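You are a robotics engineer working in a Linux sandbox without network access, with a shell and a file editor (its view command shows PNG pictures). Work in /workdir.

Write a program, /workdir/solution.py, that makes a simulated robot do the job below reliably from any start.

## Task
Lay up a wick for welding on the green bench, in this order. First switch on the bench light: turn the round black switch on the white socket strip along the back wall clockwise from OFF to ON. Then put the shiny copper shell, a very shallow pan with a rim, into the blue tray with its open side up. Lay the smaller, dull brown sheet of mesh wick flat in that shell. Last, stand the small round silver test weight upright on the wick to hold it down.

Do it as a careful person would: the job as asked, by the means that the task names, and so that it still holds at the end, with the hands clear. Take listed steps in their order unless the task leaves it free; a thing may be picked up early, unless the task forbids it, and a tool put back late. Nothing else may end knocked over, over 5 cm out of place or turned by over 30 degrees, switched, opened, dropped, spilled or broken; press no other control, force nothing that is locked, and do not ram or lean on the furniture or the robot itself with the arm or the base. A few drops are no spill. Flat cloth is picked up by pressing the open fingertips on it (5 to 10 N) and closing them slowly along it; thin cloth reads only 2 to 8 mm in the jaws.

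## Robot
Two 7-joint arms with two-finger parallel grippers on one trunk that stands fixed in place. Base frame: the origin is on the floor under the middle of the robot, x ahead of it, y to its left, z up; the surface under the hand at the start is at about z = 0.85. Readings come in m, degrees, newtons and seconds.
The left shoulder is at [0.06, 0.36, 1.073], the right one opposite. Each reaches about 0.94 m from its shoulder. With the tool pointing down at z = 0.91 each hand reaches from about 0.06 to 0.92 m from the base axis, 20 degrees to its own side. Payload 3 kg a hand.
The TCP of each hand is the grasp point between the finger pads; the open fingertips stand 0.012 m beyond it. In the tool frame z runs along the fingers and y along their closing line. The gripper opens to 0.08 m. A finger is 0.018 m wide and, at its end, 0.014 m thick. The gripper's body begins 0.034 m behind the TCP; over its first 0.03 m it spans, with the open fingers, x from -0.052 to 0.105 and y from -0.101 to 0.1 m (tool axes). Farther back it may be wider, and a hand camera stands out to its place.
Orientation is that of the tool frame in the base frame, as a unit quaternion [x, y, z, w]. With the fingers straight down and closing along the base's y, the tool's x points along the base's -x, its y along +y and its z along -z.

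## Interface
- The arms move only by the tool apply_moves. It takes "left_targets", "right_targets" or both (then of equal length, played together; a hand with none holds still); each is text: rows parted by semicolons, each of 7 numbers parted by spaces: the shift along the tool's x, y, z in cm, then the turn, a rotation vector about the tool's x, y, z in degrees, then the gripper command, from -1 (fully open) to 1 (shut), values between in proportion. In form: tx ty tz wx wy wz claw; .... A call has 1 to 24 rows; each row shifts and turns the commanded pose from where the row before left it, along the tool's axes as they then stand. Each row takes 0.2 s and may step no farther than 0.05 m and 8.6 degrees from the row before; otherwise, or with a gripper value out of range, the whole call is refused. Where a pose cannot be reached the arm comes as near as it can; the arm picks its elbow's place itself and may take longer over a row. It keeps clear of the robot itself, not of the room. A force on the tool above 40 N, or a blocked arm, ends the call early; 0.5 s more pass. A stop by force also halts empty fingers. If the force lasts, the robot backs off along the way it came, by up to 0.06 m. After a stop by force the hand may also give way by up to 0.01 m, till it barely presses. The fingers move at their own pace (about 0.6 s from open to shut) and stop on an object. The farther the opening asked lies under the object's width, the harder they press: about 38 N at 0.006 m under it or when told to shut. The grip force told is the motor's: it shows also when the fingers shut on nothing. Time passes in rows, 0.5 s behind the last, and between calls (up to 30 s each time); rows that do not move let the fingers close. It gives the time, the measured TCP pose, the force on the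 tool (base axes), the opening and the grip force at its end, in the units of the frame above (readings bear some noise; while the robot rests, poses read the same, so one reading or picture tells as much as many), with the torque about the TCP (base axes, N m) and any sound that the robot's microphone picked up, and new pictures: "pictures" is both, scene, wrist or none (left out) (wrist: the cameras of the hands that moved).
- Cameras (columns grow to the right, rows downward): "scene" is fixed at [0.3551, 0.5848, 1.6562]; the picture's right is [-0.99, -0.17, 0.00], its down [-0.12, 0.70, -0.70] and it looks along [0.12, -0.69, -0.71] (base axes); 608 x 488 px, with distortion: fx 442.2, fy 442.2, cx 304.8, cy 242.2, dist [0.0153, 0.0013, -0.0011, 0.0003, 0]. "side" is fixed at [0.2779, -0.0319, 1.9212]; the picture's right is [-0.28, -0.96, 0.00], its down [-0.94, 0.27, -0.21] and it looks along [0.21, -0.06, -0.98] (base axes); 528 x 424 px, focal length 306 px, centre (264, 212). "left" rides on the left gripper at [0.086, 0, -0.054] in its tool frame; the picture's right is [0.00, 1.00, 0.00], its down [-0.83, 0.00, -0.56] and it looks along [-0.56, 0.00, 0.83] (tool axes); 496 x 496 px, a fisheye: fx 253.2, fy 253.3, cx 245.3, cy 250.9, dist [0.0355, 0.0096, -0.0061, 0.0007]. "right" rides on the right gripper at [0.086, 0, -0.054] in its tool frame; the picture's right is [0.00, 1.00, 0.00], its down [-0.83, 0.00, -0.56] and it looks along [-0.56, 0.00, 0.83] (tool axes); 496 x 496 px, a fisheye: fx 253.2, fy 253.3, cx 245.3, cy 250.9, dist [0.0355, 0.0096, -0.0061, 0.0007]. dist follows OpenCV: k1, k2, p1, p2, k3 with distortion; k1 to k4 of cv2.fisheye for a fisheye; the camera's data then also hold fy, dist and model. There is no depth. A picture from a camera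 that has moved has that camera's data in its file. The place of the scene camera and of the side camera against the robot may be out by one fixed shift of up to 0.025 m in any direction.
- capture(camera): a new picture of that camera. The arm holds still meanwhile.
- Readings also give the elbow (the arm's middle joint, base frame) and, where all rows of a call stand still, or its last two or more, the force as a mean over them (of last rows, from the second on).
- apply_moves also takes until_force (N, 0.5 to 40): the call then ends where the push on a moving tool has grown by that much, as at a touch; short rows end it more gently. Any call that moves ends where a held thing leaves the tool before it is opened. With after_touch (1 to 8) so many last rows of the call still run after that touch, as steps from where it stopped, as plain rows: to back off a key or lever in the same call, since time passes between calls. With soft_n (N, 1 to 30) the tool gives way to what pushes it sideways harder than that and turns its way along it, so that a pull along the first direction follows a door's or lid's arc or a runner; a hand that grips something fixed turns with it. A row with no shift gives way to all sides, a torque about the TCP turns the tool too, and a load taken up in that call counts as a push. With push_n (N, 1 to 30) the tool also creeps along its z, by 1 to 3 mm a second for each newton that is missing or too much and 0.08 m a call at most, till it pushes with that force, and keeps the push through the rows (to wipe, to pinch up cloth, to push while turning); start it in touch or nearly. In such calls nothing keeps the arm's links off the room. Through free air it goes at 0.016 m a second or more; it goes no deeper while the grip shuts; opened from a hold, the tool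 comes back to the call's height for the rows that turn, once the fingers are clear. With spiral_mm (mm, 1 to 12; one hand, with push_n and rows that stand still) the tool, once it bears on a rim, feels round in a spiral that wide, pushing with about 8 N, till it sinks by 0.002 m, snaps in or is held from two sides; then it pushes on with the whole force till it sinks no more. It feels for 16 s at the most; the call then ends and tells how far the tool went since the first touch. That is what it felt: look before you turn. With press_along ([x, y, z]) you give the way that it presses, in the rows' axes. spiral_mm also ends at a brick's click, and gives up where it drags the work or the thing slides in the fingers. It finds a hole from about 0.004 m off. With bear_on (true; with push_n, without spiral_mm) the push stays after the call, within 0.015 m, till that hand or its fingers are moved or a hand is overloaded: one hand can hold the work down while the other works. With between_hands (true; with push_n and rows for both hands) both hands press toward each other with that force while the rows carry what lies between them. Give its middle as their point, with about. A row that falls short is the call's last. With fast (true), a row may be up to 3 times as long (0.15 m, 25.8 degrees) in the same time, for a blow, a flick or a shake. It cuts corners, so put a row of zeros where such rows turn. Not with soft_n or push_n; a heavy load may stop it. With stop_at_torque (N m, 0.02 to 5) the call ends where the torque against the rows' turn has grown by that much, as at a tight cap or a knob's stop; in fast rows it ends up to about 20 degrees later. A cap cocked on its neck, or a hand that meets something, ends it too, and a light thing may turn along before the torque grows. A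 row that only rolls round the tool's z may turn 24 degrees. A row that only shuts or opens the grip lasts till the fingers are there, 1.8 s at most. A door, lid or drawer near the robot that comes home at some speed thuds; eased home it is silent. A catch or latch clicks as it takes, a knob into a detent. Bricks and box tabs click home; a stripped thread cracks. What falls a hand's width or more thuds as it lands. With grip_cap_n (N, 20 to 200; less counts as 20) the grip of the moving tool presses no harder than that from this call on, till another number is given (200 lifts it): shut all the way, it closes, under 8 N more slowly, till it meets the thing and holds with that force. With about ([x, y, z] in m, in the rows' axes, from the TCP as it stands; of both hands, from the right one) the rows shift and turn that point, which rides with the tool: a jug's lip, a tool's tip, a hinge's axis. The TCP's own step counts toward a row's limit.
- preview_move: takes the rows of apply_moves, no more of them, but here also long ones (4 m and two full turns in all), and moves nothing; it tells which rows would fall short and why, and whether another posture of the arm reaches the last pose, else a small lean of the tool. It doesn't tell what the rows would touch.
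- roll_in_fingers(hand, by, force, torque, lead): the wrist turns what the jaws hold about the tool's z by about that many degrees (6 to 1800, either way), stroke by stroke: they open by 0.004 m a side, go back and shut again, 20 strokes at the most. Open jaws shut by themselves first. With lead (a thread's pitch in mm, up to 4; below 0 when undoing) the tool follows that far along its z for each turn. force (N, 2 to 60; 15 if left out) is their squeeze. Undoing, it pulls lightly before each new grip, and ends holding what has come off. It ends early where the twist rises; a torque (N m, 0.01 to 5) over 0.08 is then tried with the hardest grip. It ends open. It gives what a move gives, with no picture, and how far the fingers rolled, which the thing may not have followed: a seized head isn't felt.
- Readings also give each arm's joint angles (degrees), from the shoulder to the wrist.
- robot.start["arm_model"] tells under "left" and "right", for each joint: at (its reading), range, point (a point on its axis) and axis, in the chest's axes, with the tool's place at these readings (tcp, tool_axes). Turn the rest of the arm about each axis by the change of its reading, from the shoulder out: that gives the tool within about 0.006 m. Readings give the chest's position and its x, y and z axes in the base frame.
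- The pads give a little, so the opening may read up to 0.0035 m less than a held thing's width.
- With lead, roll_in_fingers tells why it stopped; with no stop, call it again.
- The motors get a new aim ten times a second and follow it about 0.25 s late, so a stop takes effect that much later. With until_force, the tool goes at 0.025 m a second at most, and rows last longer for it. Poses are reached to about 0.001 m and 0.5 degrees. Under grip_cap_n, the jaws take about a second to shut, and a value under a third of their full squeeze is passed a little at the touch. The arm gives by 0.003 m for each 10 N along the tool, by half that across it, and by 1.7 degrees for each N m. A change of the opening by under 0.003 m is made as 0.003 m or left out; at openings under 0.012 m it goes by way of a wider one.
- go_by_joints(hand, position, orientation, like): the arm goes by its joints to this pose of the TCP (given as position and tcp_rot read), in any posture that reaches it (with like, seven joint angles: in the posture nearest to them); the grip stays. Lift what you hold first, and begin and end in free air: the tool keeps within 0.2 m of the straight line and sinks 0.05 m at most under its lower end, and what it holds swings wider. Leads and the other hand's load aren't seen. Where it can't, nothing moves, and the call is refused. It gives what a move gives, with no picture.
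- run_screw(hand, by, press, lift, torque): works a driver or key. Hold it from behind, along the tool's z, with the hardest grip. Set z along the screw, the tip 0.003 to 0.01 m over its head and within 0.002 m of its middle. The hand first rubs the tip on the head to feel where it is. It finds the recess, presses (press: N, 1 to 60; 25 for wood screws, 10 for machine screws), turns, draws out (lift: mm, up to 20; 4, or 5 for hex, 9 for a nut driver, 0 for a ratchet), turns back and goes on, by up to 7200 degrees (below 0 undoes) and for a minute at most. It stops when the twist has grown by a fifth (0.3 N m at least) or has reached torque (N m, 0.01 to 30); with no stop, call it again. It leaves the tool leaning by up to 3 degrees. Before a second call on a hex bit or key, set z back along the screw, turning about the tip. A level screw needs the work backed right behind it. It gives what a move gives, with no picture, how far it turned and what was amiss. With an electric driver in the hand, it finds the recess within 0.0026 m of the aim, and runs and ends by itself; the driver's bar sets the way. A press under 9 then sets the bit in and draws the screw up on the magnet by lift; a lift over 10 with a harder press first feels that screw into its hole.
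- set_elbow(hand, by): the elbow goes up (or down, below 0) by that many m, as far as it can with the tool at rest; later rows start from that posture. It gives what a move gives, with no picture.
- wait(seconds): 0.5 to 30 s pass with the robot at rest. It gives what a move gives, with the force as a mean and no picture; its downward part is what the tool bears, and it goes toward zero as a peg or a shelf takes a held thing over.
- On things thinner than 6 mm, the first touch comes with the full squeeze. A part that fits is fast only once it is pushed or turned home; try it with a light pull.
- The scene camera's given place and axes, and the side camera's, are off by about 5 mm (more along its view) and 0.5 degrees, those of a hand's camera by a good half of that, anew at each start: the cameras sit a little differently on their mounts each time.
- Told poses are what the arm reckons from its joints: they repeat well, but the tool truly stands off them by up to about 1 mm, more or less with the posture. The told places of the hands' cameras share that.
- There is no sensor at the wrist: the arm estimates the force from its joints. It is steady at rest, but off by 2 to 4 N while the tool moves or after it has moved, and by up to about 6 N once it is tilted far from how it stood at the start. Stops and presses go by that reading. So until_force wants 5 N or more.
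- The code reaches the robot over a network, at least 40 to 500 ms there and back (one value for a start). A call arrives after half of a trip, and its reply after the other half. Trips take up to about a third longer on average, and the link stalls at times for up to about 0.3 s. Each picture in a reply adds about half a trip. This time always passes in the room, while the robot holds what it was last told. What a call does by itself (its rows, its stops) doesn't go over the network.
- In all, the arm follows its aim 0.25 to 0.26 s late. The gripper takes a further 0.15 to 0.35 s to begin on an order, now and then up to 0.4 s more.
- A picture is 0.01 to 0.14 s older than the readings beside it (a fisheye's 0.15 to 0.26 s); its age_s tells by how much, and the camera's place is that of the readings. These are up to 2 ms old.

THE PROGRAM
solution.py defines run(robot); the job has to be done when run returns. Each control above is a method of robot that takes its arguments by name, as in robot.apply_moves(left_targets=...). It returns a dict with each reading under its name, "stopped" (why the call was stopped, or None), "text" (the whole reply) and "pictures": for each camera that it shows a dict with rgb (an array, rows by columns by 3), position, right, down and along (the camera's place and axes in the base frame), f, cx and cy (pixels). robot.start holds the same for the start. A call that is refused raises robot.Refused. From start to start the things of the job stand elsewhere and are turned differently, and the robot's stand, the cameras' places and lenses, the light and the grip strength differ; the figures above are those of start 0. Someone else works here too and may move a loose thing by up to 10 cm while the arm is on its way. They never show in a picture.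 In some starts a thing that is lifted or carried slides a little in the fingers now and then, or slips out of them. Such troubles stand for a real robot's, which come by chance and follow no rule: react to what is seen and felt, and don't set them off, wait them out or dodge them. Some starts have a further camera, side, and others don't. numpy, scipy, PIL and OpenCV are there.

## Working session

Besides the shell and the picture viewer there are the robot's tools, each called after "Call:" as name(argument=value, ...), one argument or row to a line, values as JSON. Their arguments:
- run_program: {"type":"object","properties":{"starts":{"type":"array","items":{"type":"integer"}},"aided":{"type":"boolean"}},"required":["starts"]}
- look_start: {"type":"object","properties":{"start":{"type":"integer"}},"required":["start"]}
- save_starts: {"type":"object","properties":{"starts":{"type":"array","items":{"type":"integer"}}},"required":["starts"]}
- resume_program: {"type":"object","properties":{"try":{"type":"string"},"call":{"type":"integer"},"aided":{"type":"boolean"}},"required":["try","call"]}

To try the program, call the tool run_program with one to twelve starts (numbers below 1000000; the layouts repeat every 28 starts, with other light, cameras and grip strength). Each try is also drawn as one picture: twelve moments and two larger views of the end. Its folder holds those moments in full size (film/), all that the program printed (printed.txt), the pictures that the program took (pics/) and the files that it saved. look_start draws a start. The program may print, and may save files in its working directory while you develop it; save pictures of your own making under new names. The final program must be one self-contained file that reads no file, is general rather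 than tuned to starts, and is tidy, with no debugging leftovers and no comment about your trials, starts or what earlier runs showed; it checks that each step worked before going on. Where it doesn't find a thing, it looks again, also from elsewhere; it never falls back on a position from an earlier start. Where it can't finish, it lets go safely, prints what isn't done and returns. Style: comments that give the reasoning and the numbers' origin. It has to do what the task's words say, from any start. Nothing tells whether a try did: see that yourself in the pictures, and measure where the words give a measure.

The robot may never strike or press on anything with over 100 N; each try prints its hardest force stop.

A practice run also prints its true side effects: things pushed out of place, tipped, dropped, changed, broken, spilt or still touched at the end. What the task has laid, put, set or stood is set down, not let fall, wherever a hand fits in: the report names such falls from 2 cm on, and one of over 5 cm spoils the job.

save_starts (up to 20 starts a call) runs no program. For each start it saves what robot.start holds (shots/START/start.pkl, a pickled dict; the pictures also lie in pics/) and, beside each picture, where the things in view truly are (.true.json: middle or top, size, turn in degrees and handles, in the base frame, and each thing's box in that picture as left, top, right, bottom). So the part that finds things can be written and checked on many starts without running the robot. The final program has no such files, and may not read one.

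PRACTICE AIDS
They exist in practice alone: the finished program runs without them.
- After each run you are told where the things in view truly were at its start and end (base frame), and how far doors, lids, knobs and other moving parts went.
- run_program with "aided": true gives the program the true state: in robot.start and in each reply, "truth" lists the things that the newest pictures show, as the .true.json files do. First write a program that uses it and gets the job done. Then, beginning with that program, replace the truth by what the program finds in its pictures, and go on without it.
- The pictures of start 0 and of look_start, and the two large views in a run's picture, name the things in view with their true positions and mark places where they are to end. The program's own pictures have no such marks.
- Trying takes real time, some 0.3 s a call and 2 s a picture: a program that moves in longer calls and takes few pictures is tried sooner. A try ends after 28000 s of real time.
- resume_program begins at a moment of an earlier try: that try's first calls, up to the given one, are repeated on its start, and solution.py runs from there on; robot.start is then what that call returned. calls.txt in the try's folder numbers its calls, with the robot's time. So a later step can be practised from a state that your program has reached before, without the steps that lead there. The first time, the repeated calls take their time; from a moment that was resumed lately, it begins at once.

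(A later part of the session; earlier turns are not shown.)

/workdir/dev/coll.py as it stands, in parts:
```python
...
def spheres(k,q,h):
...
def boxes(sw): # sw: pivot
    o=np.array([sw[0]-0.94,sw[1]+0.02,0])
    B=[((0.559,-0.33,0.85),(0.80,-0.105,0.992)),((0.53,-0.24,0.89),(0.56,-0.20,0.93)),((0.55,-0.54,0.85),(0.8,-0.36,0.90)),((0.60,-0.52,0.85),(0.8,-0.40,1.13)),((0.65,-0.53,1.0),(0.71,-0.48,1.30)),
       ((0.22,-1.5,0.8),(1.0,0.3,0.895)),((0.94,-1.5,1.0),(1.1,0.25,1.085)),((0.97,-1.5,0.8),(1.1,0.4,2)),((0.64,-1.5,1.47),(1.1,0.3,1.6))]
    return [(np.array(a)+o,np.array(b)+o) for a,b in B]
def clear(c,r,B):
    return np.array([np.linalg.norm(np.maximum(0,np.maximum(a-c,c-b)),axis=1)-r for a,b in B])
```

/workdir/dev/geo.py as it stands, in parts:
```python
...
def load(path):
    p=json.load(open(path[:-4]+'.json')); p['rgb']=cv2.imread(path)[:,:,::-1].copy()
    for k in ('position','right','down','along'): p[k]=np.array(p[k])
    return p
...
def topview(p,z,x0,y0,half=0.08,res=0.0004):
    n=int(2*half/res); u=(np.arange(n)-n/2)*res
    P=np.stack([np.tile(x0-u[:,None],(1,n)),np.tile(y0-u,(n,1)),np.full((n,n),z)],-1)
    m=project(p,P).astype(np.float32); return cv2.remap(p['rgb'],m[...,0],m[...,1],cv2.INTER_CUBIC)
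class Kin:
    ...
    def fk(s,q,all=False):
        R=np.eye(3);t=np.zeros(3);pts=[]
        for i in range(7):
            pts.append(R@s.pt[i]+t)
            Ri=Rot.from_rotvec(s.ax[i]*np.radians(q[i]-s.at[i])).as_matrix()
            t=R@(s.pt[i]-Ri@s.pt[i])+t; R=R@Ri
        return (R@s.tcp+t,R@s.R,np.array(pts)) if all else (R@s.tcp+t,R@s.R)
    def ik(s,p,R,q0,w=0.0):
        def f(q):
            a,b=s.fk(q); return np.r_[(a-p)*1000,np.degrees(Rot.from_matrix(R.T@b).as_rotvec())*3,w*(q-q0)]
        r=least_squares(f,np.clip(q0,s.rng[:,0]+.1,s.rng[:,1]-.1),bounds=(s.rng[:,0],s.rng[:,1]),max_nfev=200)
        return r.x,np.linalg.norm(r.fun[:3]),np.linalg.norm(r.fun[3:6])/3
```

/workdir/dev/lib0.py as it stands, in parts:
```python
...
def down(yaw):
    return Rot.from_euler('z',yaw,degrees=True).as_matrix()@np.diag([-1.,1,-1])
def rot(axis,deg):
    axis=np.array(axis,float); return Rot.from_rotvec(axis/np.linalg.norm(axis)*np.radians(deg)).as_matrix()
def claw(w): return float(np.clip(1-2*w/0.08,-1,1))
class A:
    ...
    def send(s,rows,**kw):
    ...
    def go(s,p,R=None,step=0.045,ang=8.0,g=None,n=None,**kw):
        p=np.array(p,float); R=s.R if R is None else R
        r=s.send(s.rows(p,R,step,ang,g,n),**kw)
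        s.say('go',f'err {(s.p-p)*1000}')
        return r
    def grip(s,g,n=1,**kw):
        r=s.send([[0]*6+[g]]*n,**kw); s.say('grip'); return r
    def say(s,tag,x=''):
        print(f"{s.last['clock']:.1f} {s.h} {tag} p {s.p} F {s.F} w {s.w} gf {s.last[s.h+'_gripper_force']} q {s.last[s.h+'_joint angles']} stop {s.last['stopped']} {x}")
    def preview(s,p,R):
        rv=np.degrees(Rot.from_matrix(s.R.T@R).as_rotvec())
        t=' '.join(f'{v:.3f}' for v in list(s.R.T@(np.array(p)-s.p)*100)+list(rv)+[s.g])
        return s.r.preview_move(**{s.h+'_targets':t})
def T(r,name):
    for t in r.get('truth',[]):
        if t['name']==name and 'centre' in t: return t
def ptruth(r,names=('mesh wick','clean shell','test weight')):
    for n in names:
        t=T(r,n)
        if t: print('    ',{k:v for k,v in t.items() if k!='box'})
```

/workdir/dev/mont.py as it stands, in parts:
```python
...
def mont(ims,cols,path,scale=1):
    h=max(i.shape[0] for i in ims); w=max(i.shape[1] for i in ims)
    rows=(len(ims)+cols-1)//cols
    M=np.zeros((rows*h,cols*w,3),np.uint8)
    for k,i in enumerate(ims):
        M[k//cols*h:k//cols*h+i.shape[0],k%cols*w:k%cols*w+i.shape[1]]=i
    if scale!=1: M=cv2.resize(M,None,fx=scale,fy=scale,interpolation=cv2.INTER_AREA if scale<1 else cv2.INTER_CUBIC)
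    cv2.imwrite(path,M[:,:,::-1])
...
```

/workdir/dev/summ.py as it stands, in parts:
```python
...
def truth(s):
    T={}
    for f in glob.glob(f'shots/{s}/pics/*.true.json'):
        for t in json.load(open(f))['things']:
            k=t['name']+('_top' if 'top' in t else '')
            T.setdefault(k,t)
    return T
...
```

```bash
cd /workdir && cat > dev/t4.py <<'E'
import sys; sys.path.insert(0,'dev')
from geo import *; from mont import mont; from summ import truth
ims=[]
for s,cam in [(0,'right'),(4,'right'),(10,'right'),(14,'right'),(9,'right'),(0,'side'),(2,'side'),(20,'left')]:
    d=pickle.load(open(f'shots/{s}/start.pkl','rb')); sw=truth(s)['wick bench light switch']['pivot']
    im=topview(d['pictures'][cam],0.99,sw[0]-0.26,sw[1]-0.2,half=0.15,res=0.000625)
    for k in range(0,480,16):
        a=0.5 if k%80==0 else 0.15
        im[k,:]=im[k,:]*(1-a)+a*np.array([255,0,0]); im[:,k]=im[:,k]*(1-a)+a*np.array([255,0,0])
    ims.append(im)
mont(ims,4,'dev/m.png')
E
python3 dev/t4.py
```

```text
(no output)
```

View /workdir/dev/m.png

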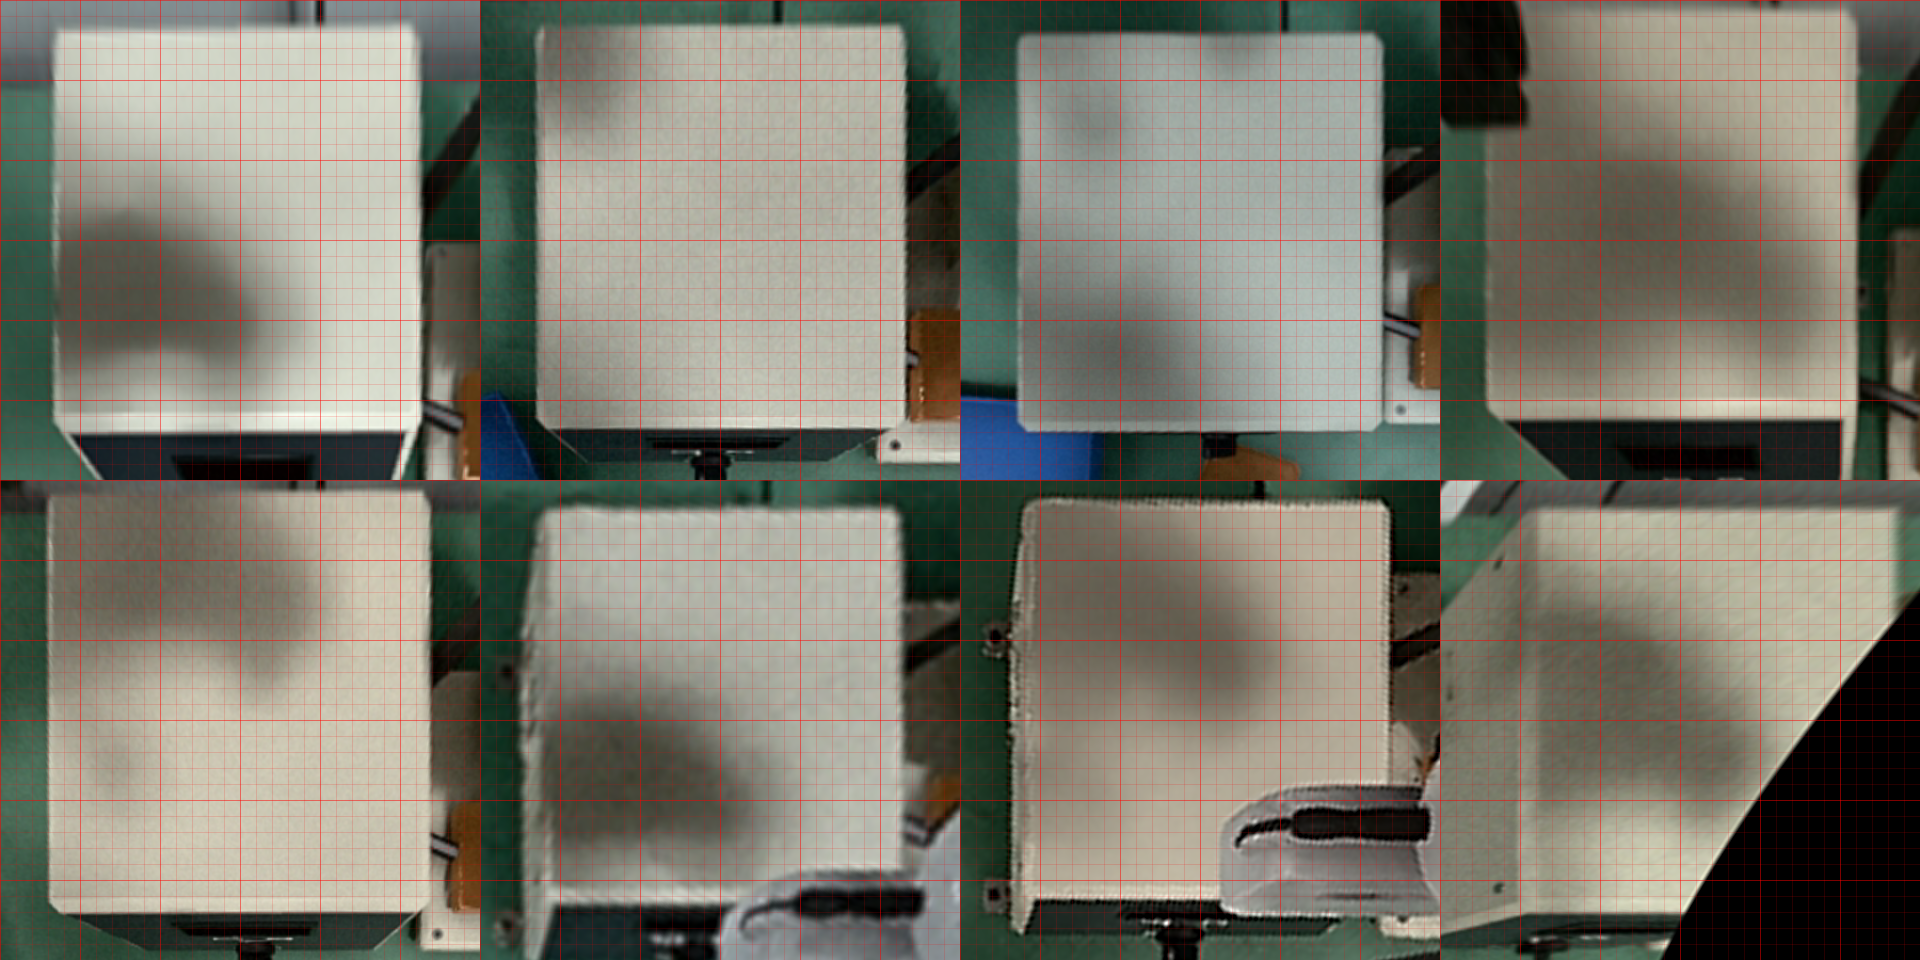

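```bash
cd /workdir && cat > dev/e4.py <<'E'
def fwd(pitch,roll,yaw=0):
    return rot([0,0,1],yaw)@rot([0,1,0],pitch-90)@down(0)@rot([0,0,1],roll)
def run(robot):
    a=A(robot,'right'); b=A(robot,'left')
    sw=np.array(T(robot.start,'wick bench light switch')['pivot'])
    b.go([0.45,0.33,1.2],down(0)); a.last=b.last
    r=a.go([0.72,-0.10,1.20],fwd(35,0),pictures='both')
    R=fwd(22,0); z=R[:,2]
    tip=sw+[-0.028+0.005,0,0]; tcp=tip-0.012*z
    r=a.go(tcp-0.09*z+[0,0,0.03],R,pictures='both')
    R=fwd(22,-47)
    print(a.preview(tcp,R)['text'])
    r=a.go(tcp-0.03*z,R,g=claw(0.024),pictures='both')
    print(a.preview(tcp,R)['text'])
    r=a.go(tcp,R,step=0.003,until_force=8,pictures='both'); print(r['text']); print(Rot.from_matrix(R.T@a.R).as_rotvec(degrees=True))
    r=a.grip(1,grip_cap_n=20,pictures='both'); ptruth(r,['wick bench light switch'])
    for i in range(6):
        r=a.send([[0,0,0,0,0,4,1]]*4,pictures='wrist',stop_at_torque=0.8); a.say('turn',r['right_moment']); print(r['text'].split('\n')[-2:]); ptruth(r,['wick bench light switch'])
    r=a.grip(claw(0.024))
    r=a.go(a.p-0.04*z+[0,0,0.0],pictures='both'); ptruth(r,['wick bench light switch'])
    r=a.go(tcp-0.09*z+[0,0,0.03],fwd(22,0),g=-1,pictures='both')
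E
cat dev/lib0.py dev/e4.py > solution.py
```

```text
(no output)
```

Call:
run_program(
  starts=[7],
  aided=true,
)

```text
start 7: the program ran to its end; ended at 29 s after 17 calls; force stops 0; side effects: none; picture: runs/006_start7/film.png
truly, at the start (base frame, m): wick bench light switch middle [0.979, -0.07, 1.05], turned to 0.0 degrees (shut 0.0, open 90.0); clean shell middle [0.337, -0.393, 0.852], turned -81.0 degrees; wick tray top [0.544, 0.139, 0.854], turned -148.0 degrees; mesh wick middle [0.432, -0.089, 0.851], turned 0.0 degrees; test weight middle [0.507, -0.038, 0.872], turned -17.0 degrees; spot welder power switch middle [0.598, -0.27, 0.91], turned to 0.0 degrees (shut 0.0, open 90.0); spot welder ram middle [0.685, -0.5, 1.049], slid to -0.0 (shut 0.0, open 0.04); spot welder lever middle [0.723, -0.551, 1.172], turned to -0.0 degrees (shut 0.0, open 75.0); wick tray middle [0.544, 0.139, 0.864], turned -148.0 degrees; mesh roll middle [0.81, 0.07, 1.6], turned -91.0 degrees
truly, at the end (base frame, m): wick bench light switch middle [0.979, -0.07, 1.05], turned to 0.0 degrees (shut 0.0, open 90.0); clean shell middle [0.337, -0.393, 0.852], turned -81.0 degrees; wick tray top [0.544, 0.139, 0.854], turned -148.0 degrees; mesh wick middle [0.432, -0.089, 0.851], turned 0.0 degrees; test weight middle [0.507, -0.038, 0.872], turned -17.0 degrees; spot welder power switch middle [0.598, -0.27, 0.91], turned to 0.0 degrees (shut 0.0, open 90.0); wick tray middle [0.544, 0.139, 0.864], turned -148.0 degrees
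truly, parts that move: wick bench light switch turns from 0 (shut) to 90 (open) degrees: 0 at the start, 0 to 0 on the way, 0 at the end; spot welder power switch turns from 0 (shut) to 90 (open) degrees: 0 at the start, 0 to 0 on the way, 0 at the end; spot welder ram slides from 0 (shut) to 40 (open) mm: -0 at the start, -0 to -0 on the way, -0 at the end; spot welder lever turns from 0 (shut) to 75 (open) degrees: -0 at the start, -0 to -0 on the way, -0 at the end
, [0.0, 1.0, -0.0001], [-0.0001, 0.0001, 1.0]]', 'stops so far: 1']
     {'name': 'wick bench light switch', 'centre': [0.979, -0.07, 1.05], 'handles': [[0.971, -0.07, 1.05]], 'moves': 'turns', 'axis': [1.0, 0.0, 0.0], 'pivot': [0.99, -0.07, 1.05], 'now': 0.0, 'shut_open': [0.0, 90.0]}
20.9 right turn p [ 0.93   -0.0702  1.0692] F [ 0.  -1.3  3.5] w 0.0006 gf 0.1 q [15.1, 57.9, 3.8, 49.9, -77.7, 17.7, 97.5] stop None [-0.15, 0.73, 0.14]
['chest axes: [[1.0, 0.0, 0.0002], [0.0, 1.0, -0.0001], [-0.0002, 0.0001, 1.0]]', 'stops so far: 1']
     {'name': 'wick bench light switch', 'centre': [0.979, -0.07, 1.05], 'handles': [[0.971, -0.07, 1.05]], 'moves': 'turns', 'axis': [1.0, 0.0, 0.0], 'pivot': [0.99, -0.07, 1.05], 'now': 0.0, 'shut_open': [0.0, 90.0]}
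22.6 right turn p [ 0.9295 -0.0686  1.0695] F [-1.5 -0.1  2.4] w 0.0006 gf 0.0 q [15.8, 57.9, 2.4, 50.0, -76.7, 17.0, 113.9] stop None [0.03, 0.52, 0.22]
['chest axes: [[1.0, 0.0001, 0.0001], [-0.0001, 1.0, -0.0003], [-0.0001, 0.0003, 1.0]]', 'stops so far: 1']
     {'name': 'wick bench light switch', 'centre': [0.979, -0.07, 1.05], 'handles': [[0.971, -0.07, 1.05]], 'moves': 'turns', 'axis': [1.0, 0.0, 0.0], 'pivot': [0.99, -0.07, 1.05], 'now': 0.0, 'shut_open': [0.0, 90.0]}
24.0 right turn p [ 0.9306 -0.0717  1.0699] F [-0.5 -1.5  2.7] w 0.0006 gf 0.1 q [16.6, 57.8, 0.3, 50.2, -73.4, 16.5, 116.8] stop stopped in row 3 (right hand): the arm was blocked; the commanded pose is now the measured one [0.03, 0.65, 0.05]
['stops so far: 2', 'stopped in row 3 (right hand): the arm was blocked; the commanded pose is now the measured one']
     {'name': 'wick bench light switch', 'centre': [0.979, -0.07, 1.05], 'handles': [[0.971, -0.07, 1.05]], 'moves': 'turns', 'axis': [1.0, 0.0, 0.0], 'pivot': [0.99, -0.07, 1.05], 'now': 0.0, 'shut_open': [0.0, 90.0]}
25.5 right grip p [ 0.9316 -0.0729  1.0704] F [ 0.4 -1.7  1.8] w 0.0237 gf 0.0 q [16.5, 57.9, 0.4, 50.0, -73.3, 16.5, 116.6] stop None 
26.7 right go p [ 0.8939 -0.0729  1.0852] F [ 0.9 -1.6  3.9] w 0.0237 gf 0.0 q [38.0, 50.6, -34.6, 68.9, -51.0, 3.2, 118.2] stop None err [-0.6126  0.     -0.1843]
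     {'name': 'wick bench light switch', 'centre': [0.979, -0.07, 1.05], 'handles': [[0.971, -0.07, 1.05]], 'moves': 'turns', 'axis': [1.0, 0.0, 0.0], 'pivot': [0.99, -0.07, 1.05], 'now': 0.0, 'shut_open': [0.0, 90.0]}
28.8 right go p [ 0.8726 -0.069   1.1183] F [-0.3 -1.6  4.1] w 0.08 gf 0.0 q [38.1, 43.1, -30.8, 74.1, -58.5, 5.8, 82.9] stop None err [0.1728 1.     0.0901]
```

```bash
cd /workdir; grep -v '^left\|^chest\|^right_\|^right joints\|^\[.chest\|^     {' runs/006_start7/printed.txt | cut -c1-420 | head -30; ls runs/006_start7/pics/*.png
```

```text
1.9 left go p [0.4501 0.3299 1.1994] F [ 0.1 -0.8  0. ] w 0.08 gf 0.0 q [7.4, -30.6, -2.4, 129.9, -1.1, 80.6, 5.5] stop None err [ 0.1 -0.1 -0.6]
4.8 right go p [ 0.7192 -0.101   1.2013] F [ 0.7 -0.6  2.2] w 0.08 gf 0.2 q [7.1, 7.0, 14.4, 107.7, -58.7, 21.9, 68.1] stop None err [-0.8 -1.   1.3]
6.8 right go p [ 0.8725 -0.0693  1.1171] F [ 2.1 -1.   3.1] w 0.08 gf 0.0 q [14.5, 40.1, 5.3, 71.5, -87.5, 18.3, 91.0] stop None err [ 0.0728  0.7    -1.1099]
every row is in reach
9.3 right go p [ 0.9279 -0.0698  1.067 ] F [-0.8  1.1  5.1] w 0.0239 gf 0.2 q [13.1, 57.5, 8.0, 50.9, -81.9, 19.0, 34.5] stop None err [-0.1583  0.2     1.2665]
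every row is in reach
11.0 right go p [ 0.9301 -0.0714  1.0686] F [-1.7  0.3  2.6] w 0.0239 gf 0.0 q [12.9, 58.1, 8.3, 50.0, -81.3, 19.1, 33.6] stop stopped in row 3 (right hand): the arm was blocked (forearm on something outside); the commanded pose is now the measured one err [-25.7738  -1.4     14.1047]
clock: 11.0
the right forearm leant on something, up to 17 N
stops so far: 1
stopped in row 3 (right hand): the arm was blocked (forearm on something outside); the commanded pose is now the measured one
[ 0.1372  0.021  -0.0155]
13.8 right grip p [ 0.9303 -0.0702  1.0689] F [-1.6  0.   2.8] w 0.0006 gf 0.1 q [13.0, 58.3, 8.5, 49.6, -81.1, 19.2, 33.3] stop None 
15.6 right turn p [ 0.9297 -0.0692  1.0694] F [ 1.3 -1.4  2.6] w 0.0006 gf 0.1 q [13.7, 58.1, 6.9, 49.8, -81.0, 18.5, 50.5] stop None [0.06, 0.64, 0.18]
17.5 right turn p [ 0.9307 -0.0699  1.0693] F [-0.8 -1.6 -1.2] w 0.0006 gf 0.1 q [14.0, 58.3, 6.3, 49.5, -79.4, 18.6, 65.5] stop None [0.18, 0.39, 0.13]
19.2 right turn p [ 0.931  -0.0708  1.0701] F [-1.7 -1.9  1.7] w 0.0006 gf 0.1 q [14.4, 58.2, 5.2, 49.5, -78.5, 18.0, 81.1] stop None [-0.04, 0.5, 0.21]
20.9 right turn p [ 0.93   -0.0702  1.0692] F [ 0.  -1.3  3.5] w 0.0006 gf 0.1 q [15.1, 57.9, 3.8, 49.9, -77.7, 17.7, 97.5] stop None [-0.15, 0.73, 0.14]
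22.6 right turn p [ 0.9295 -0.0686  1.0695] F [-1.5 -0.1  2.4] w 0.0006 gf 0.0 q [15.8, 57.9, 2.4, 50.0, -76.7, 17.0, 113.9] stop None [0.03, 0.52, 0.22]
24.0 right turn p [ 0.9306 -0.0717  1.0699] F [-0.5 -1.5  2.7] w 0.0006 gf 0.1 q [16.6, 57.8, 0.3, 50.2, -73.4, 16.5, 116.8] stop stopped in row 3 (right hand): the arm was blocked; the commanded pose is now the measured one [0.03, 0.65, 0.05]
['stops so far: 2', 'stopped in row 3 (right hand): the arm was blocked; the commanded pose is now the measured one']
25.5 right grip p [ 0.9316 -0.0729  1.0704] F [ 0.4 -1.7  1.8] w 0.0237 gf 0.0 q [16.5, 57.9, 0.4, 50.0, -73.3, 16.5, 116.6] stop None 
26.7 right go p [ 0.8939 -0.0729  1.0852] F [ 0.9 -1.6  3.9] w 0.0237 gf 0.0 q [38.0, 50.6, -34.6, 68.9, -51.0, 3.2, 118.2] stop None err [-0.6126  0.     -0.1843]
28.8 right go p [ 0.8726 -0.069   1.1183] F [-0.3 -1.6  4.1] w 0.08 gf 0.0 q [38.1, 43.1, -30.8, 74.1, -58.5, 5.8, 82.9] stop None err [0.1728 1.     0.0901]
runs/006_start7/pics/000_left.png
runs/006_start7/pics/000_right.png
runs/006_start7/pics/000_scene.png
runs/006_start7/pics/000_side.png
runs/006_start7/pics/002_right.png
runs/006_start7/pics/002_scene.png
runs/006_start7/pics/003_right.png
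runs/006_start7/pics/003_scene.png
runs/006_start7/pics/005_right.png
runs/006_start7/pics/005_scene.png
runs/006_start7/pics/007_right.png
runs/006_start7/pics/007_scene.png
runs/006_start7/pics/008_right.png
runs/006_start7/pics/008_scene.png
runs/006_start7/pics/009_right.png
runs/006_start7/pics/010_right.png
runs/006_start7/pics/011_right.png
runs/006_start7/pics/013_right.png
runs/006_start7/pics/014_right.png
runs/006_start7/pics/015_right.png
runs/006_start7/pics/018_right.png
runs/006_start7/pics/018_scene.png
runs/006_start7/pics/019_right.png
runs/006_start7/pics/019_scene.png
```

View /workdir/runs/006_start7/film.png

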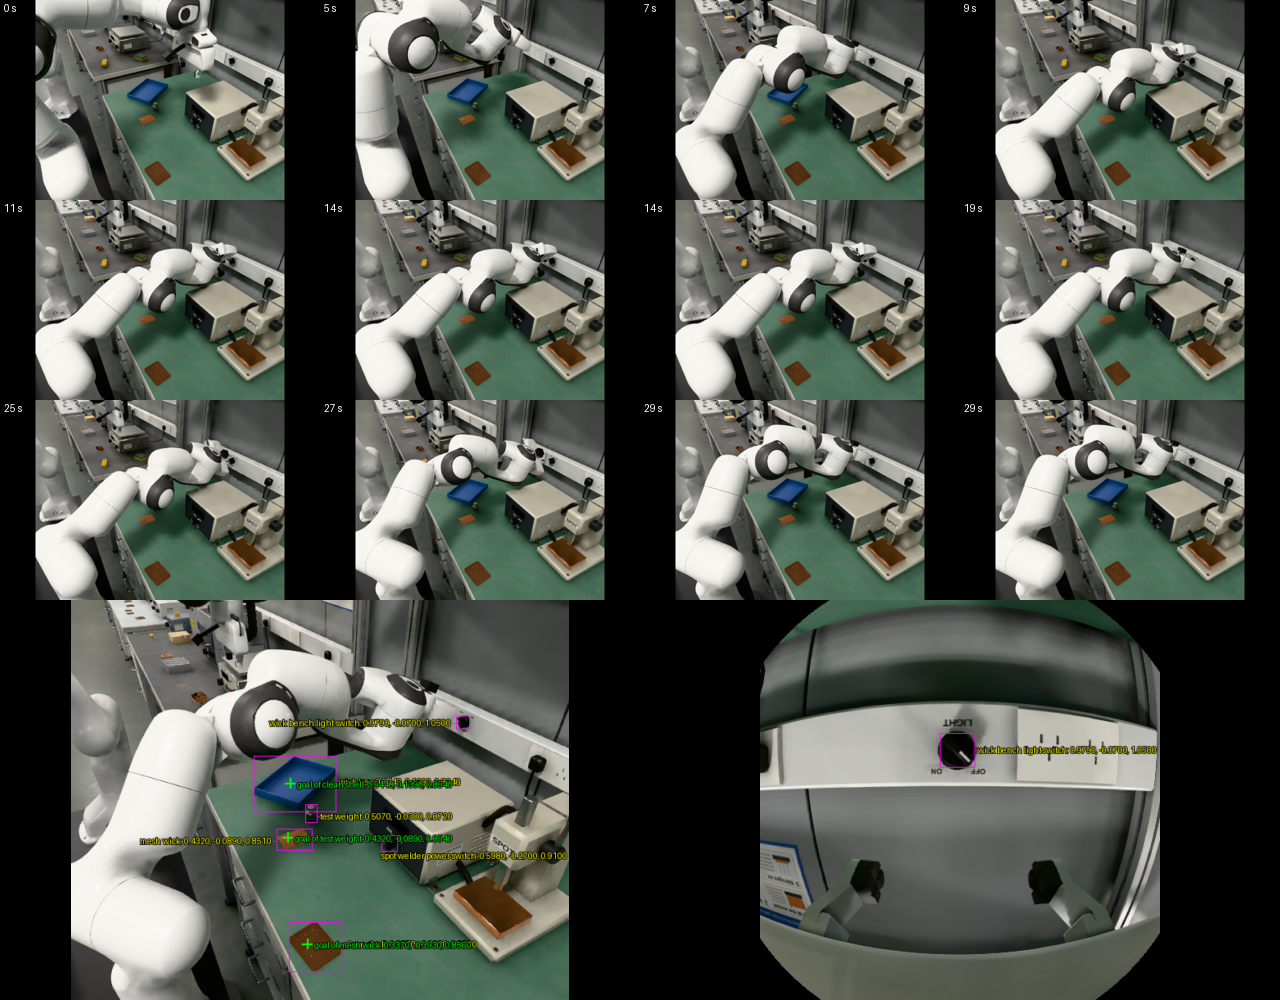

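```bash
cd /workdir && sed -i 's/((0.559,-0.33,0.85),(0.80,-0.105,0.992))/((0.559,-0.333,0.85),(0.805,-0.108,1.0))/' dev/coll.py && cat > dev/t5.py <<'E'
import sys; sys.path.insert(0,'dev')
from coll import *
def rot(axis,deg):
    axis=np.array(axis,float); return Rot.from_rotvec(axis/np.linalg.norm(axis)*np.radians(deg)).as_matrix()
def fwd(pitch,roll,yaw=0):
    return rot([0,0,1],yaw)@rot([0,1,0],pitch-90)@np.diag([-1.,1,-1])@rot([0,0,1],roll)
d=pickle.load(open('shots/7/start.pkl','rb'))
k=Kin(d,'right'); sw=(0.99,-0.07); B=boxes(sw)
if __name__=='__main__':
  for q in ([13.1, 57.5, 8.0, 50.9, -81.9, 19.0, 34.5],[12.9, 58.1, 8.3, 50.0, -81.3, 19.1, 33.6],[16.6, 57.8, 0.3, 50.2, -73.4, 16.5, 116.8]):
    c,r=spheres(k,q,'right'); cl=clear(c,r,B); i,j=np.unravel_index(cl.argmin(),cl.shape); print(k.fk(q)[0],cl.min().round(4),i,j,c[j])
  rng=np.random.default_rng(0)
  for pitch,yaw in [(22,0),(24,8),(24,14)]:
    R=fwd(pitch,0,yaw); z=R[:,2]
    for back in (0.03,0.012,0.0):
        tcp=np.array([0.962+0.005,-0.07,1.05])-(0.012+back)*z
        print(pitch,yaw,back); S=[]
        for i in range(22):
            q,e,er=k.ik(tcp,R,np.array([25,65,rng.uniform(-90,60),40,rng.uniform(-100,60),15,0.]))
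            if e<0.3 and q[3]>26:
                c,r=spheres(k,q,'right'); S.append((q[2],q.round(0),clear(c[:22],r[:22],B).min().round(3),k.fk(q,True)[2][4].round(3)))
        for s in sorted(S,key=lambda s:s[3][2])[::max(1,len(S)//6)]: print('   ',*s[1:])
E
python3 dev/t5.py
```

```text
[ 0.9279 -0.0705  1.0675] 0.0092 0 17 [ 0.7031 -0.1459  1.064 ]
[ 0.9302 -0.0721  1.0678] 0.0084 0 17 [ 0.7048 -0.1457  1.0632]
[ 0.9307 -0.0721  1.0693] 0.0087 0 17 [ 0.7046 -0.1433  1.063 ]
22 0 0.03
    [ 45.  69. -50.  57.  24.   4.  25.] 0.028 [ 0.706 -0.108  1.07 ]
    [ 42.  65. -44.  59.   2.   3.  41.] 0.029 [ 0.711 -0.127  1.081]
    [ 33.  60. -31.  56. -36.   6.  66.] 0.004 [ 0.723 -0.15   1.11 ]
    [ 28.  58. -22.  54. -50.   9.  73.] 0.003 [ 0.727 -0.154  1.12 ]
    [ 26.  58. -19.  53. -55.  10.  75.] 0.003 [ 0.728 -0.155  1.123]
    [ 22.  58. -10.  52. -64.  13.  78.] 0.005 [ 0.729 -0.156  1.127]
    [ 12.  58.  10.  51. -83.  19.  82.] 0.008 [ 0.731 -0.157  1.131]
    [  8.  59.  20.  51. -92.  23.  82.] 0.008 [ 0.731 -0.157  1.132]
22 0 0.012
    [ 39.  73. -49.  47.  17.   8.  32.] 0.021 [ 0.725 -0.117  1.067]
    [ 37.  70. -43.  48.   4.   7.  40.] 0.022 [ 0.728 -0.126  1.074]
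    [ 35.  69. -40.  48.  -5.   7.  45.] 0.019 [ 0.73  -0.133  1.079]
    [ 33.  68. -36.  47. -13.   8.  50.] 0.014 [ 0.732 -0.137  1.084]
    [ 32.  67. -34.  47. -18.   8.  53.] 0.011 [ 0.733 -0.14   1.087]
    [ 31.  67. -33.  47. -21.   8.  55.] 0.01 [ 0.734 -0.142  1.089]
    [ 23.  65. -15.  43. -49.  13.  67.] -0.001 [ 0.74  -0.151  1.104]
    [  7.  67.  28.  40. -92.  25.  73.] -0.003 [ 0.743 -0.154  1.113]
22 0 0.0
    [ 32.  77. -45.  34.   8.  13.  39.] 0.018 [ 0.738 -0.125  1.068]
    [ 32.  77. -44.  34.   7.  13.  39.] 0.018 [ 0.738 -0.126  1.069]
    [ 31.  76. -42.  34.   3.  13.  41.] 0.019 [ 0.739 -0.128  1.07 ]
    [ 31.  76. -40.  34.  -0.  13.  42.] 0.019 [ 0.74  -0.129  1.072]
    [ 27.  74. -31.  33. -15.  14.  49.] 0.012 [ 0.742 -0.136  1.078]
    [ 25.  73. -26.  32. -23.  15.  52.] 0.009 [ 0.744 -0.139  1.082]
    [ 24.  73. -21.  31. -29.  16.  54.] 0.008 [ 0.744 -0.141  1.084]
    [ 20.  74.  -9.  27. -43.  19.  56.] 0.006 [ 0.746 -0.143  1.086]
24 8 0.03
    [ 39.  64. -35.  56.  37.   2.  -3.] 0.033 [ 0.706 -0.102  1.071]
    [ 40.  65. -37.  56.  41.   3.  -6.] 0.035 [ 0.705 -0.098  1.071]
    [ 40.  65. -38.  55.  44.   3.  -7.] 0.037 [ 0.705 -0.096  1.072]
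    [ 34.  60. -27.  60.   9.  -0.  17.] 0.021 [ 0.711 -0.132  1.074]
    [ 28.  58. -22.  59. -17.  -0.  38.] 0.012 [ 0.721 -0.159  1.088]
    [ 10.  58.   9.  52. -70.  10.  66.] -0.0 [ 0.738 -0.183  1.118]
    [  4.  60.  23.  51. -83.  15.  68.] 0.001 [ 0.74  -0.184  1.121]
    [  1.  61.  29.  51. -89.  17.  68.] 0.002 [ 0.74  -0.184  1.121]
24 8 0.012
    [ 35.  70. -37.  46.  33.   6.   4.] 0.022 [ 0.723 -0.11   1.064]
    [ 34.  69. -33.  47.  25.   5.   8.] 0.019 [ 0.725 -0.117  1.064]
    [ 32.  67. -30.  48.  16.   4.  13.] 0.016 [ 0.726 -0.124  1.066]
    [ 29.  66. -24.  49.  -0.   4.  24.] 0.015 [ 0.731 -0.139  1.071]
    [ 19.  64.  -7.  45. -38.   7.  47.] -0.001 [ 0.743 -0.166  1.089]
    [ 12.  65.   8.  42. -58.  11.  54.] -0.008 [ 0.747 -0.173  1.097]
    [  8.  66.  18.  41. -69.  14.  57.] -0.009 [ 0.749 -0.175  1.1  ]
    [  6.  68.  25.  40. -76.  16.  58.] -0.009 [ 0.749 -0.176  1.101]
24 8 0.0
    [ 29.  75. -33.  35.  19.  10.  15.] 0.012 [ 0.738 -0.125  1.061]
    [ 27.  73. -28.  36.   9.   9.  20.] 0.011 [ 0.74  -0.132  1.063]
    [ 25.  72. -22.  36.  -1.   9.  25.] 0.011 [ 0.742 -0.139  1.066]
    [ 23.  72. -17.  36. -11.   9.  29.] 0.012 [ 0.744 -0.145  1.069]
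    [ 18.  72.  -5.  33. -30.  12.  37.] 0.005 [ 0.748 -0.155  1.075]
    [ 16.  73.   1.  31. -38.  13.  40.] 0.003 [ 0.749 -0.157  1.077]
    [ 15.  73.   5.  30. -43.  14.  41.] 0.001 [ 0.75  -0.159  1.078]
    [ 15.  73.   6.  30. -44.  14.  41.] 0.001 [ 0.75  -0.159  1.079]
24 14 0.03
    [ 25.  58. -11.  60.   6.  -3.   5.] 0.015 [ 0.713 -0.141  1.071]
    [ 30.  60. -17.  57.  33.  -1. -17.] 0.031 [ 0.707 -0.109  1.074]
    [ 33.  61. -22.  55.  45.   1. -25.] 0.041 [ 0.706 -0.097  1.078]
    [ 19.  57.  -6.  59. -23.  -2.  29.] 0.005 [ 0.726 -0.174  1.081]
    [ 17.  58.  -5.  58. -30.  -1.  34.] 0.002 [ 0.729 -0.18   1.085]
    [ 42.  68. -44.  51.  77.   9. -37.] 0.058 [ 0.706 -0.081  1.087]
    [  3.  61.  21.  51. -72.   8.  55.] -0.007 [ 0.744 -0.2    1.105]
    [ -0.  63.  29.  51. -80.  11.  56.] -0.006 [ 0.745 -0.201  1.107]
24 14 0.012
    [ 28.  66. -19.  47.  26.   3.  -8.] 0.018 [ 0.725 -0.117  1.064]
    [21. 64. -9. 49. -4.  1. 13.] 0.008 [ 0.733 -0.148  1.066]
    [ 32.  69. -28.  44.  45.   6. -18.] 0.029 [ 0.723 -0.103  1.068]
    [ 35.  71. -36.  42.  57.   8. -22.] 0.035 [ 0.722 -0.096  1.07 ]
    [ 13.  65.   5.  46. -37.   4.  34.] -0.003 [ 0.745 -0.176  1.077]
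    [ 10.  66.  12.  44. -49.   7.  39.] -0.008 [ 0.749 -0.182  1.082]
    [  5.  68.  24.  42. -64.  10.  43.] -0.013 [ 0.752 -0.186  1.085]
    [  3.  69.  30.  41. -71.  12.  45.] -0.014 [ 0.753 -0.187  1.087]
24 14 0.0
    [ 25.  73. -18.  36.  17.   7.   1.] 0.008 [ 0.738 -0.128  1.059]
    [ 23.  72. -14.  36.  10.   7.   4.] 0.006 [ 0.74  -0.133  1.059]
    [21. 71. -9. 37. -0.  7. 10.] 0.004 [ 0.742 -0.141  1.06 ]
    [20. 71. -6. 36. -6.  7. 13.] 0.004 [ 0.744 -0.146  1.061]
    [19. 71. -5. 36. -8.  7. 14.] 0.004 [ 0.744 -0.148  1.061]
    [ 15.  72.   4.  34. -25.   8.  22.] 0.007 [ 0.749 -0.159  1.065]
    [ 13.  73.   8.  33. -32.   9.  25.] 0.004 [ 0.75  -0.162  1.066]
    [ 12.  74.  14.  31. -39.  11.  27.] 0.001 [ 0.752 -0.165  1.068]
```

```bash
cd /workdir && cat > dev/coll2.py <<'E'
from geo import *
W=0.700
def cyl(link,a,b,r,r2=None,n=16,m=4):
    a=np.array(a,float);b=np.array(b,float);d=(b-a)/np.linalg.norm(b-a);u=np.cross(d,[.3,.5,.81]);u/=np.linalg.norm(u);v=np.cross(d,u)
    r2=r if r2 is None else r2; P=[]
    for t in np.linspace(0,1,m):
        for k in range(n): P.append([link,*(a+(b-a)*t+(r+(r2-r)*t)*(np.cos(k*2*np.pi/n)*u+np.sin(k*2*np.pi/n)*v))])
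    return P+[[link,*a],[link,*b]]
def box(link,lo,hi,n=(3,7,3)):
    return [[link,x,y,z] for x in np.linspace(lo[0],hi[0],n[0]) for y in np.linspace(lo[1],hi[1],n[1]) for z in np.linspace(lo[2],hi[2],n[2])]
PT=np.array(cyl(2,(0,0,.08),(0,0,.28),.057)+cyl(3,(.0825,-.11,.316),(.0825,.11,.316),.052)+cyl(4,(0,0,.35),(0,0,.5),.056)
 +cyl(5,(0,0,.5),(0,.06,.56),.055,.04)+cyl(5,(0,.075,.55),(0,.09,.68),.04,.04,m=6)+cyl(5,(0,.04,W),(0,.13,W),.052,.042)
 +cyl(6,(0,-.056,W),(0,.04,W),.046,.049)+cyl(6,(-.088,0,W-.082),(-.088,0,W+.107),.044,m=7)
 +box(7,(-.088-.028,-.101,W+.107),(-.088+.028,.101,W+.173))+box(7,(-.088+.065,-.018,W+.133),(-.088+.105,.018,W+.173),(2,2,2))+box(7,(-.088-.052,-.02,W+.13),(-.088-.03,.02,W+.173),(2,2,2)))
def points(k,q,h):
    sg=1 if h=='right' else -1
    def tf(q):
        R=np.eye(3);t=np.zeros(3);out=[]
        for i in range(7):
            Ri=Rot.from_rotvec(k.ax[i]*np.radians(q[i]-k.at[i])).as_matrix()
            t=R@(k.pt[i]-Ri@k.pt[i])+t; R=R@Ri; out.append((R,t))
        return out
    L=PT[:,0].astype(int)-1
    if not hasattr(k,'p0'):
        z=tf(np.zeros(7)); k.p0=np.array([z[l][0].T@(s[1:4]*[1,sg,1]+k.pt[0]-z[l][1]) for l,s in zip(L,PT)])
    a=tf(q); R=np.array([x[0] for x in a])[L]; t=np.array([x[1] for x in a])[L]
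    return np.einsum('nij,nj->ni',R,k.p0)+t
NAMES=['box','knob','plate','head','lever','bench','strip','wall','shelf']
def boxes(sw):
    o=np.array([sw[0]-0.94,sw[1]+0.02,0])
    B=[((0.559,-0.331,0.85),(0.802,-0.109,1.007)),((0.53,-0.24,0.89),(0.56,-0.20,0.93)),((0.55,-0.54,0.85),(0.8,-0.36,0.90)),((0.60,-0.52,0.85),(0.8,-0.40,1.13)),((0.65,-0.53,1.0),(0.71,-0.48,1.30)),
       ((0.22,-1.5,0.8),(1.0,0.3,0.895)),((0.94,-1.5,1.0),(1.1,0.25,1.085)),((0.97,-1.5,0.8),(1.1,0.4,2)),((0.64,-1.5,1.47),(1.1,0.3,1.6))]
    return [(np.array(a)+o,np.array(b)+o) for a,b in B]
def clear(k,q,h,B,skip=()):
    c=points(k,q,h); D=[]
    for n,(a,b) in zip(NAMES,B):
        e=np.maximum(a-c,c-b); D.append(np.linalg.norm(np.maximum(0,e),axis=1)+np.minimum(0,e.max(1))+(9 if n in skip else 0))
    D=np.array(D); i,j=np.unravel_index(D.argmin(),D.shape)
    return round(D.min(),4),NAMES[i],int(PT[j,0])
def rot(axis,deg):
    axis=np.array(axis,float); return Rot.from_rotvec(axis/np.linalg.norm(axis)*np.radians(deg)).as_matrix()
def fwd(pitch,roll,yaw=0):
    return rot([0,0,1],yaw)@rot([0,1,0],pitch-90)@np.diag([-1.,1,-1])@rot([0,0,1],roll)
def ikw(k,p,R,q0,wy):
    def f(q):
        a,b,pts=k.fk(q,True); return np.r_[(a-p)*1000,np.degrees(Rot.from_matrix(R.T@b).as_rotvec())*3,(pts[4,1]-wy)*20,(q-q0)*0.001]
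    lo=k.rng[:,0]+1; lo[3]=29
    r=least_squares(f,q0,bounds=(lo,k.rng[:,1]-1),max_nfev=100)
    return r.x,np.linalg.norm(r.fun[:3]),np.linalg.norm(r.fun[3:6])/3
E
cat > dev/t6.py <<'E'
import sys; sys.path.insert(0,'dev')
from coll2 import *
d=pickle.load(open('shots/7/start.pkl','rb'))
k=Kin(d,'right'); sw=(0.99,-0.07); B=boxes(sw)
for q in ([13.1, 57.5, 8.0, 50.9, -81.9, 19.0, 34.5],[12.9, 58.1, 8.3, 50.0, -81.3, 19.1, 33.6],[16.6, 57.8, 0.3, 50.2, -73.4, 16.5, 116.8]):
    print(clear(k,q,'right',B))
for h,sw,depth,opts in [('right',(0.99,-0.07),0.005,[(16,-8),(18,-4),(20,0),(20,-6),(24,0)]),('right',(0.94,-0.07),0.009,[(10,0),(15,0),(20,0)]),('left',(0.94,-0.02),0.011,[(0,0)])]:
  k=Kin(d,h); B=boxes(sw)
  for pitch,yaw in opts:
    R=fwd(pitch,0,yaw); z=R[:,2]; print(h,sw,pitch,yaw)
    for back in (0.08,0.03,0.012,0.0):
        tcp=np.array([sw[0]-0.028+depth,sw[1],1.05])-(0.012+back)*z
        q,e,er=ikw(k,tcp,R,np.array([35,70,-45,45,15,10,30.]) if h=='right' else np.array([45,80,-70,50,-30,0,90.]),sw[1]+(0 if h=='right' else 0.088))
        print('   ',back,q.round(0),round(e,1),round(er,1),k.fk(q,True)[2][4].round(3),[min(clear(k,q+[0,0,0,0,0,0,s+r],h,B,('strip',)) for r in (-50,-25,0,25,50)) for s in (0,-180)])
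E
python3 dev/t6.py | sed 's/np.float64//g'
```

```text
((-0.0084), 'box', 5)
((-0.0078), 'box', 5)
((-0.0061), 'box', 5)
right (0.99, -0.07) 16 -8
    0.08 [ 64.  78. -74.  73.  45.   5.  30.] 0.0 0.0 [ 0.655 -0.07   1.059] [((0.0307), 'box', 7), ((0.0306), 'box', 7)]
    0.03 [ 52.  95. -94.  51.  68.  18.  29.] 0.0 0.0 [ 0.703 -0.076  1.045] [((0.022), 'box', 7), ((0.0225), 'box', 7)]
    0.012 [  43.   98. -103.   39.   70.   23.   36.] 0.0 0.0 [ 0.72  -0.088  1.045] [((0.0211), 'box', 7), ((0.021), 'box', 7)]
    0.0 [ 35.  84. -68.  29.  12.  19.  58.] 0.2 0.0 [ 0.735 -0.113  1.066] [((0.0197), 'box', 7), ((0.0213), 'box', 7)]
right (0.99, -0.07) 18 -4
    0.08 [ 62.  72. -66.  73.  51.   2.  14.] 0.0 0.0 [ 0.656 -0.07   1.061] [((0.0259), 'box', 7), ((0.0258), 'box', 7)]
    0.03 [ 51.  95. -95.  51.  83.  19.  16.] 0.0 0.0 [ 0.703 -0.075  1.046] [((0.0204), 'box', 6), ((0.0204), 'box', 6)]
    0.012 [  43.   98. -104.   40.   83.   23.   24.] 0.0 0.0 [ 0.721 -0.089  1.045] [((0.0175), 'box', 6), ((0.0175), 'box', 6)]
    0.0 [ 36.  87. -75.  29.  37.  17.  41.] 0.1 0.0 [ 0.735 -0.112  1.055] [((0.0213), 'box', 7), ((0.0212), 'box', 7)]
right (0.99, -0.07) 20 0
    0.08 [ 58.  65. -56.  73.  54.  -1.   0.] 0.0 0.0 [ 0.656 -0.07   1.07 ] [((0.0224), 'box', 7), ((0.024), 'box', 7)]
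    0.03 [ 52.  90. -86.  51.  84.  17.   3.] 0.0 0.0 [ 0.703 -0.075  1.053] [((0.0188), 'box', 7), ((0.0187), 'box', 7)]
    0.012 [ 44.  95. -98.  40.  88.  22.  12.] 0.0 0.0 [ 0.721 -0.089  1.048] [((0.0101), 'box', 6), ((0.0101), 'box', 6)]
    0.0 [ 35.  86. -71.  29.  45.  16.  29.] 0.1 0.0 [ 0.735 -0.112  1.052] [((0.0152), 'box', 6), ((0.0152), 'box', 6)]
right (0.99, -0.07) 20 -6
    0.08 [ 62.  72. -68.  73.  45.   6.  22.] 0.0 0.0 [ 0.656 -0.07   1.075] [((0.0331), 'box', 7), ((0.033), 'box', 7)]
    0.03 [ 51.  93. -92.  50.  74.  21.  20.] 0.0 0.0 [ 0.703 -0.073  1.058] [((0.0236), 'box', 7), ((0.0235), 'box', 7)]
    0.012 [ 44.  94. -96.  39.  70.  23.  28.] 0.0 0.0 [ 0.72  -0.086  1.056] [((0.0232), 'box', 7), ((0.0231), 'box', 7)]
    0.0 [ 33.  81. -55.  29.   7.  19.  52.] 0.4 0.0 [ 0.736 -0.115  1.074] [((0.0224), 'box', 7), ((0.0223), 'box', 7)]
right (0.99, -0.07) 24 0
    0.08 [ 58.  65. -58.  72.  54.   5.   0.] 0.0 0.0 [ 0.658 -0.07   1.091] [((0.0284), 'box', 7), ((0.0333), 'box', 7)]
    0.03 [ 51.  85. -80.  51.  76.  19.   4.] 0.0 0.0 [ 0.704 -0.076  1.071] [((0.0234), 'box', 7), ((0.0233), 'box', 7)]
    0.012 [ 44.  94. -97.  39.  88.  26.  11.] 0.0 0.0 [ 0.721 -0.087  1.065] [((0.0206), 'box', 7), ((0.0205), 'box', 7)]
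    0.0 [ 33.  81. -54.  29.  26.  18.  31.] 0.1 0.0 [ 0.736 -0.115  1.07 ] [((0.0208), 'box', 7), ((0.0218), 'box', 7)]
right (0.94, -0.07) 10 0
    0.08 [ 59.  59. -45.  86.  48. -24.   0.] 0.0 0.0 [ 0.611 -0.07   1.015] [((0.007), 'box', 7), ((0.0069), 'box', 7)]
    0.03 [ 55.  71. -53.  70.  56. -15.   0.] 0.0 0.0 [ 0.66  -0.07   1.007] [((0.0046), 'box', 7), ((0.0045), 'box', 7)]
    0.012 [ 54.  78. -60.  62.  64.  -9.   0.] 0.0 0.0 [ 0.678 -0.07   1.003] [((0.0067), 'box', 7), ((0.0066), 'box', 7)]
    0.0 [ 54.  87. -73.  55.  78.  -2.   0.] 0.0 0.0 [ 0.69  -0.071  1.001] [((0.0048), 'box', 7), ((0.0047), 'box', 7)]
right (0.94, -0.07) 15 0
    0.08 [ 61.  57. -48.  87.  47. -17.   0.] 0.0 0.0 [ 0.609 -0.07   1.042] [((0.0136), 'box', 7), ((0.0135), 'box', 7)]
    0.03 [ 56.  68. -53.  71.  54.  -9.   0.] 0.0 0.0 [ 0.658 -0.07   1.029] [((0.0109), 'box', 7), ((0.0107), 'box', 7)]
    0.012 [ 55.  75. -59.  64.  61.  -4.   0.] 0.0 0.0 [ 0.675 -0.07   1.025] [((0.0133), 'box', 7), ((0.0131), 'box', 7)]
    0.0 [ 54.  81. -67.  58.  70.   1.   0.] 0.0 0.0 [ 0.687 -0.07   1.022] [((0.0113), 'box', 7), ((0.0112), 'box', 7)]
right (0.94, -0.07) 20 0
    0.08 [ 63.  55. -51.  87.  47.  -9.   0.] 0.0 0.0 [ 0.61 -0.07  1.07] [((0.0224), 'box', 7), ((0.024), 'box', 7)]
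    0.03 [ 57.  66. -55.  72.  54.  -3.   0.] 0.0 0.0 [ 0.657 -0.07   1.052] [((0.0188), 'box', 7), ((0.0187), 'box', 7)]
    0.012 [ 55.  72. -59.  65.  60.   2.   0.] 0.0 0.0 [ 0.674 -0.07   1.046] [((0.0172), 'box', 7), ((0.0171), 'box', 7)]
    0.0 [ 54.  78. -66.  60.  67.   6.   0.] 0.0 0.0 [ 0.685 -0.07   1.042] [((0.0197), 'box', 7), ((0.0196), 'box', 7)]
left (0.94, -0.02) 0 0
    0.08 [ 73.  93. -91.  83.  -2. -10.  95.] 0.0 0.0 [0.624 0.068 1.058] [((-0.0029), 'box', 7), ((0.0002), 'box', 7)]
    0.03 [ 61.  93. -92.  65.  -3.  -4.  96.] 0.0 0.0 [0.674 0.068 1.059] [((0.0004), 'box', 7), ((0.0002), 'box', 7)]
    0.012 [ 55.  92. -92.  56.  -3.  -0.  96.] 0.0 0.0 [0.692 0.067 1.059] [((0.0004), 'box', 7), ((0.0002), 'box', 7)]
    0.0 [ 50.  92. -91.  47.  -5.   3.  97.] 0.0 0.0 [0.704 0.067 1.06 ] [((0.009), 'box', 7), ((0.009), 'box', 7)]
```

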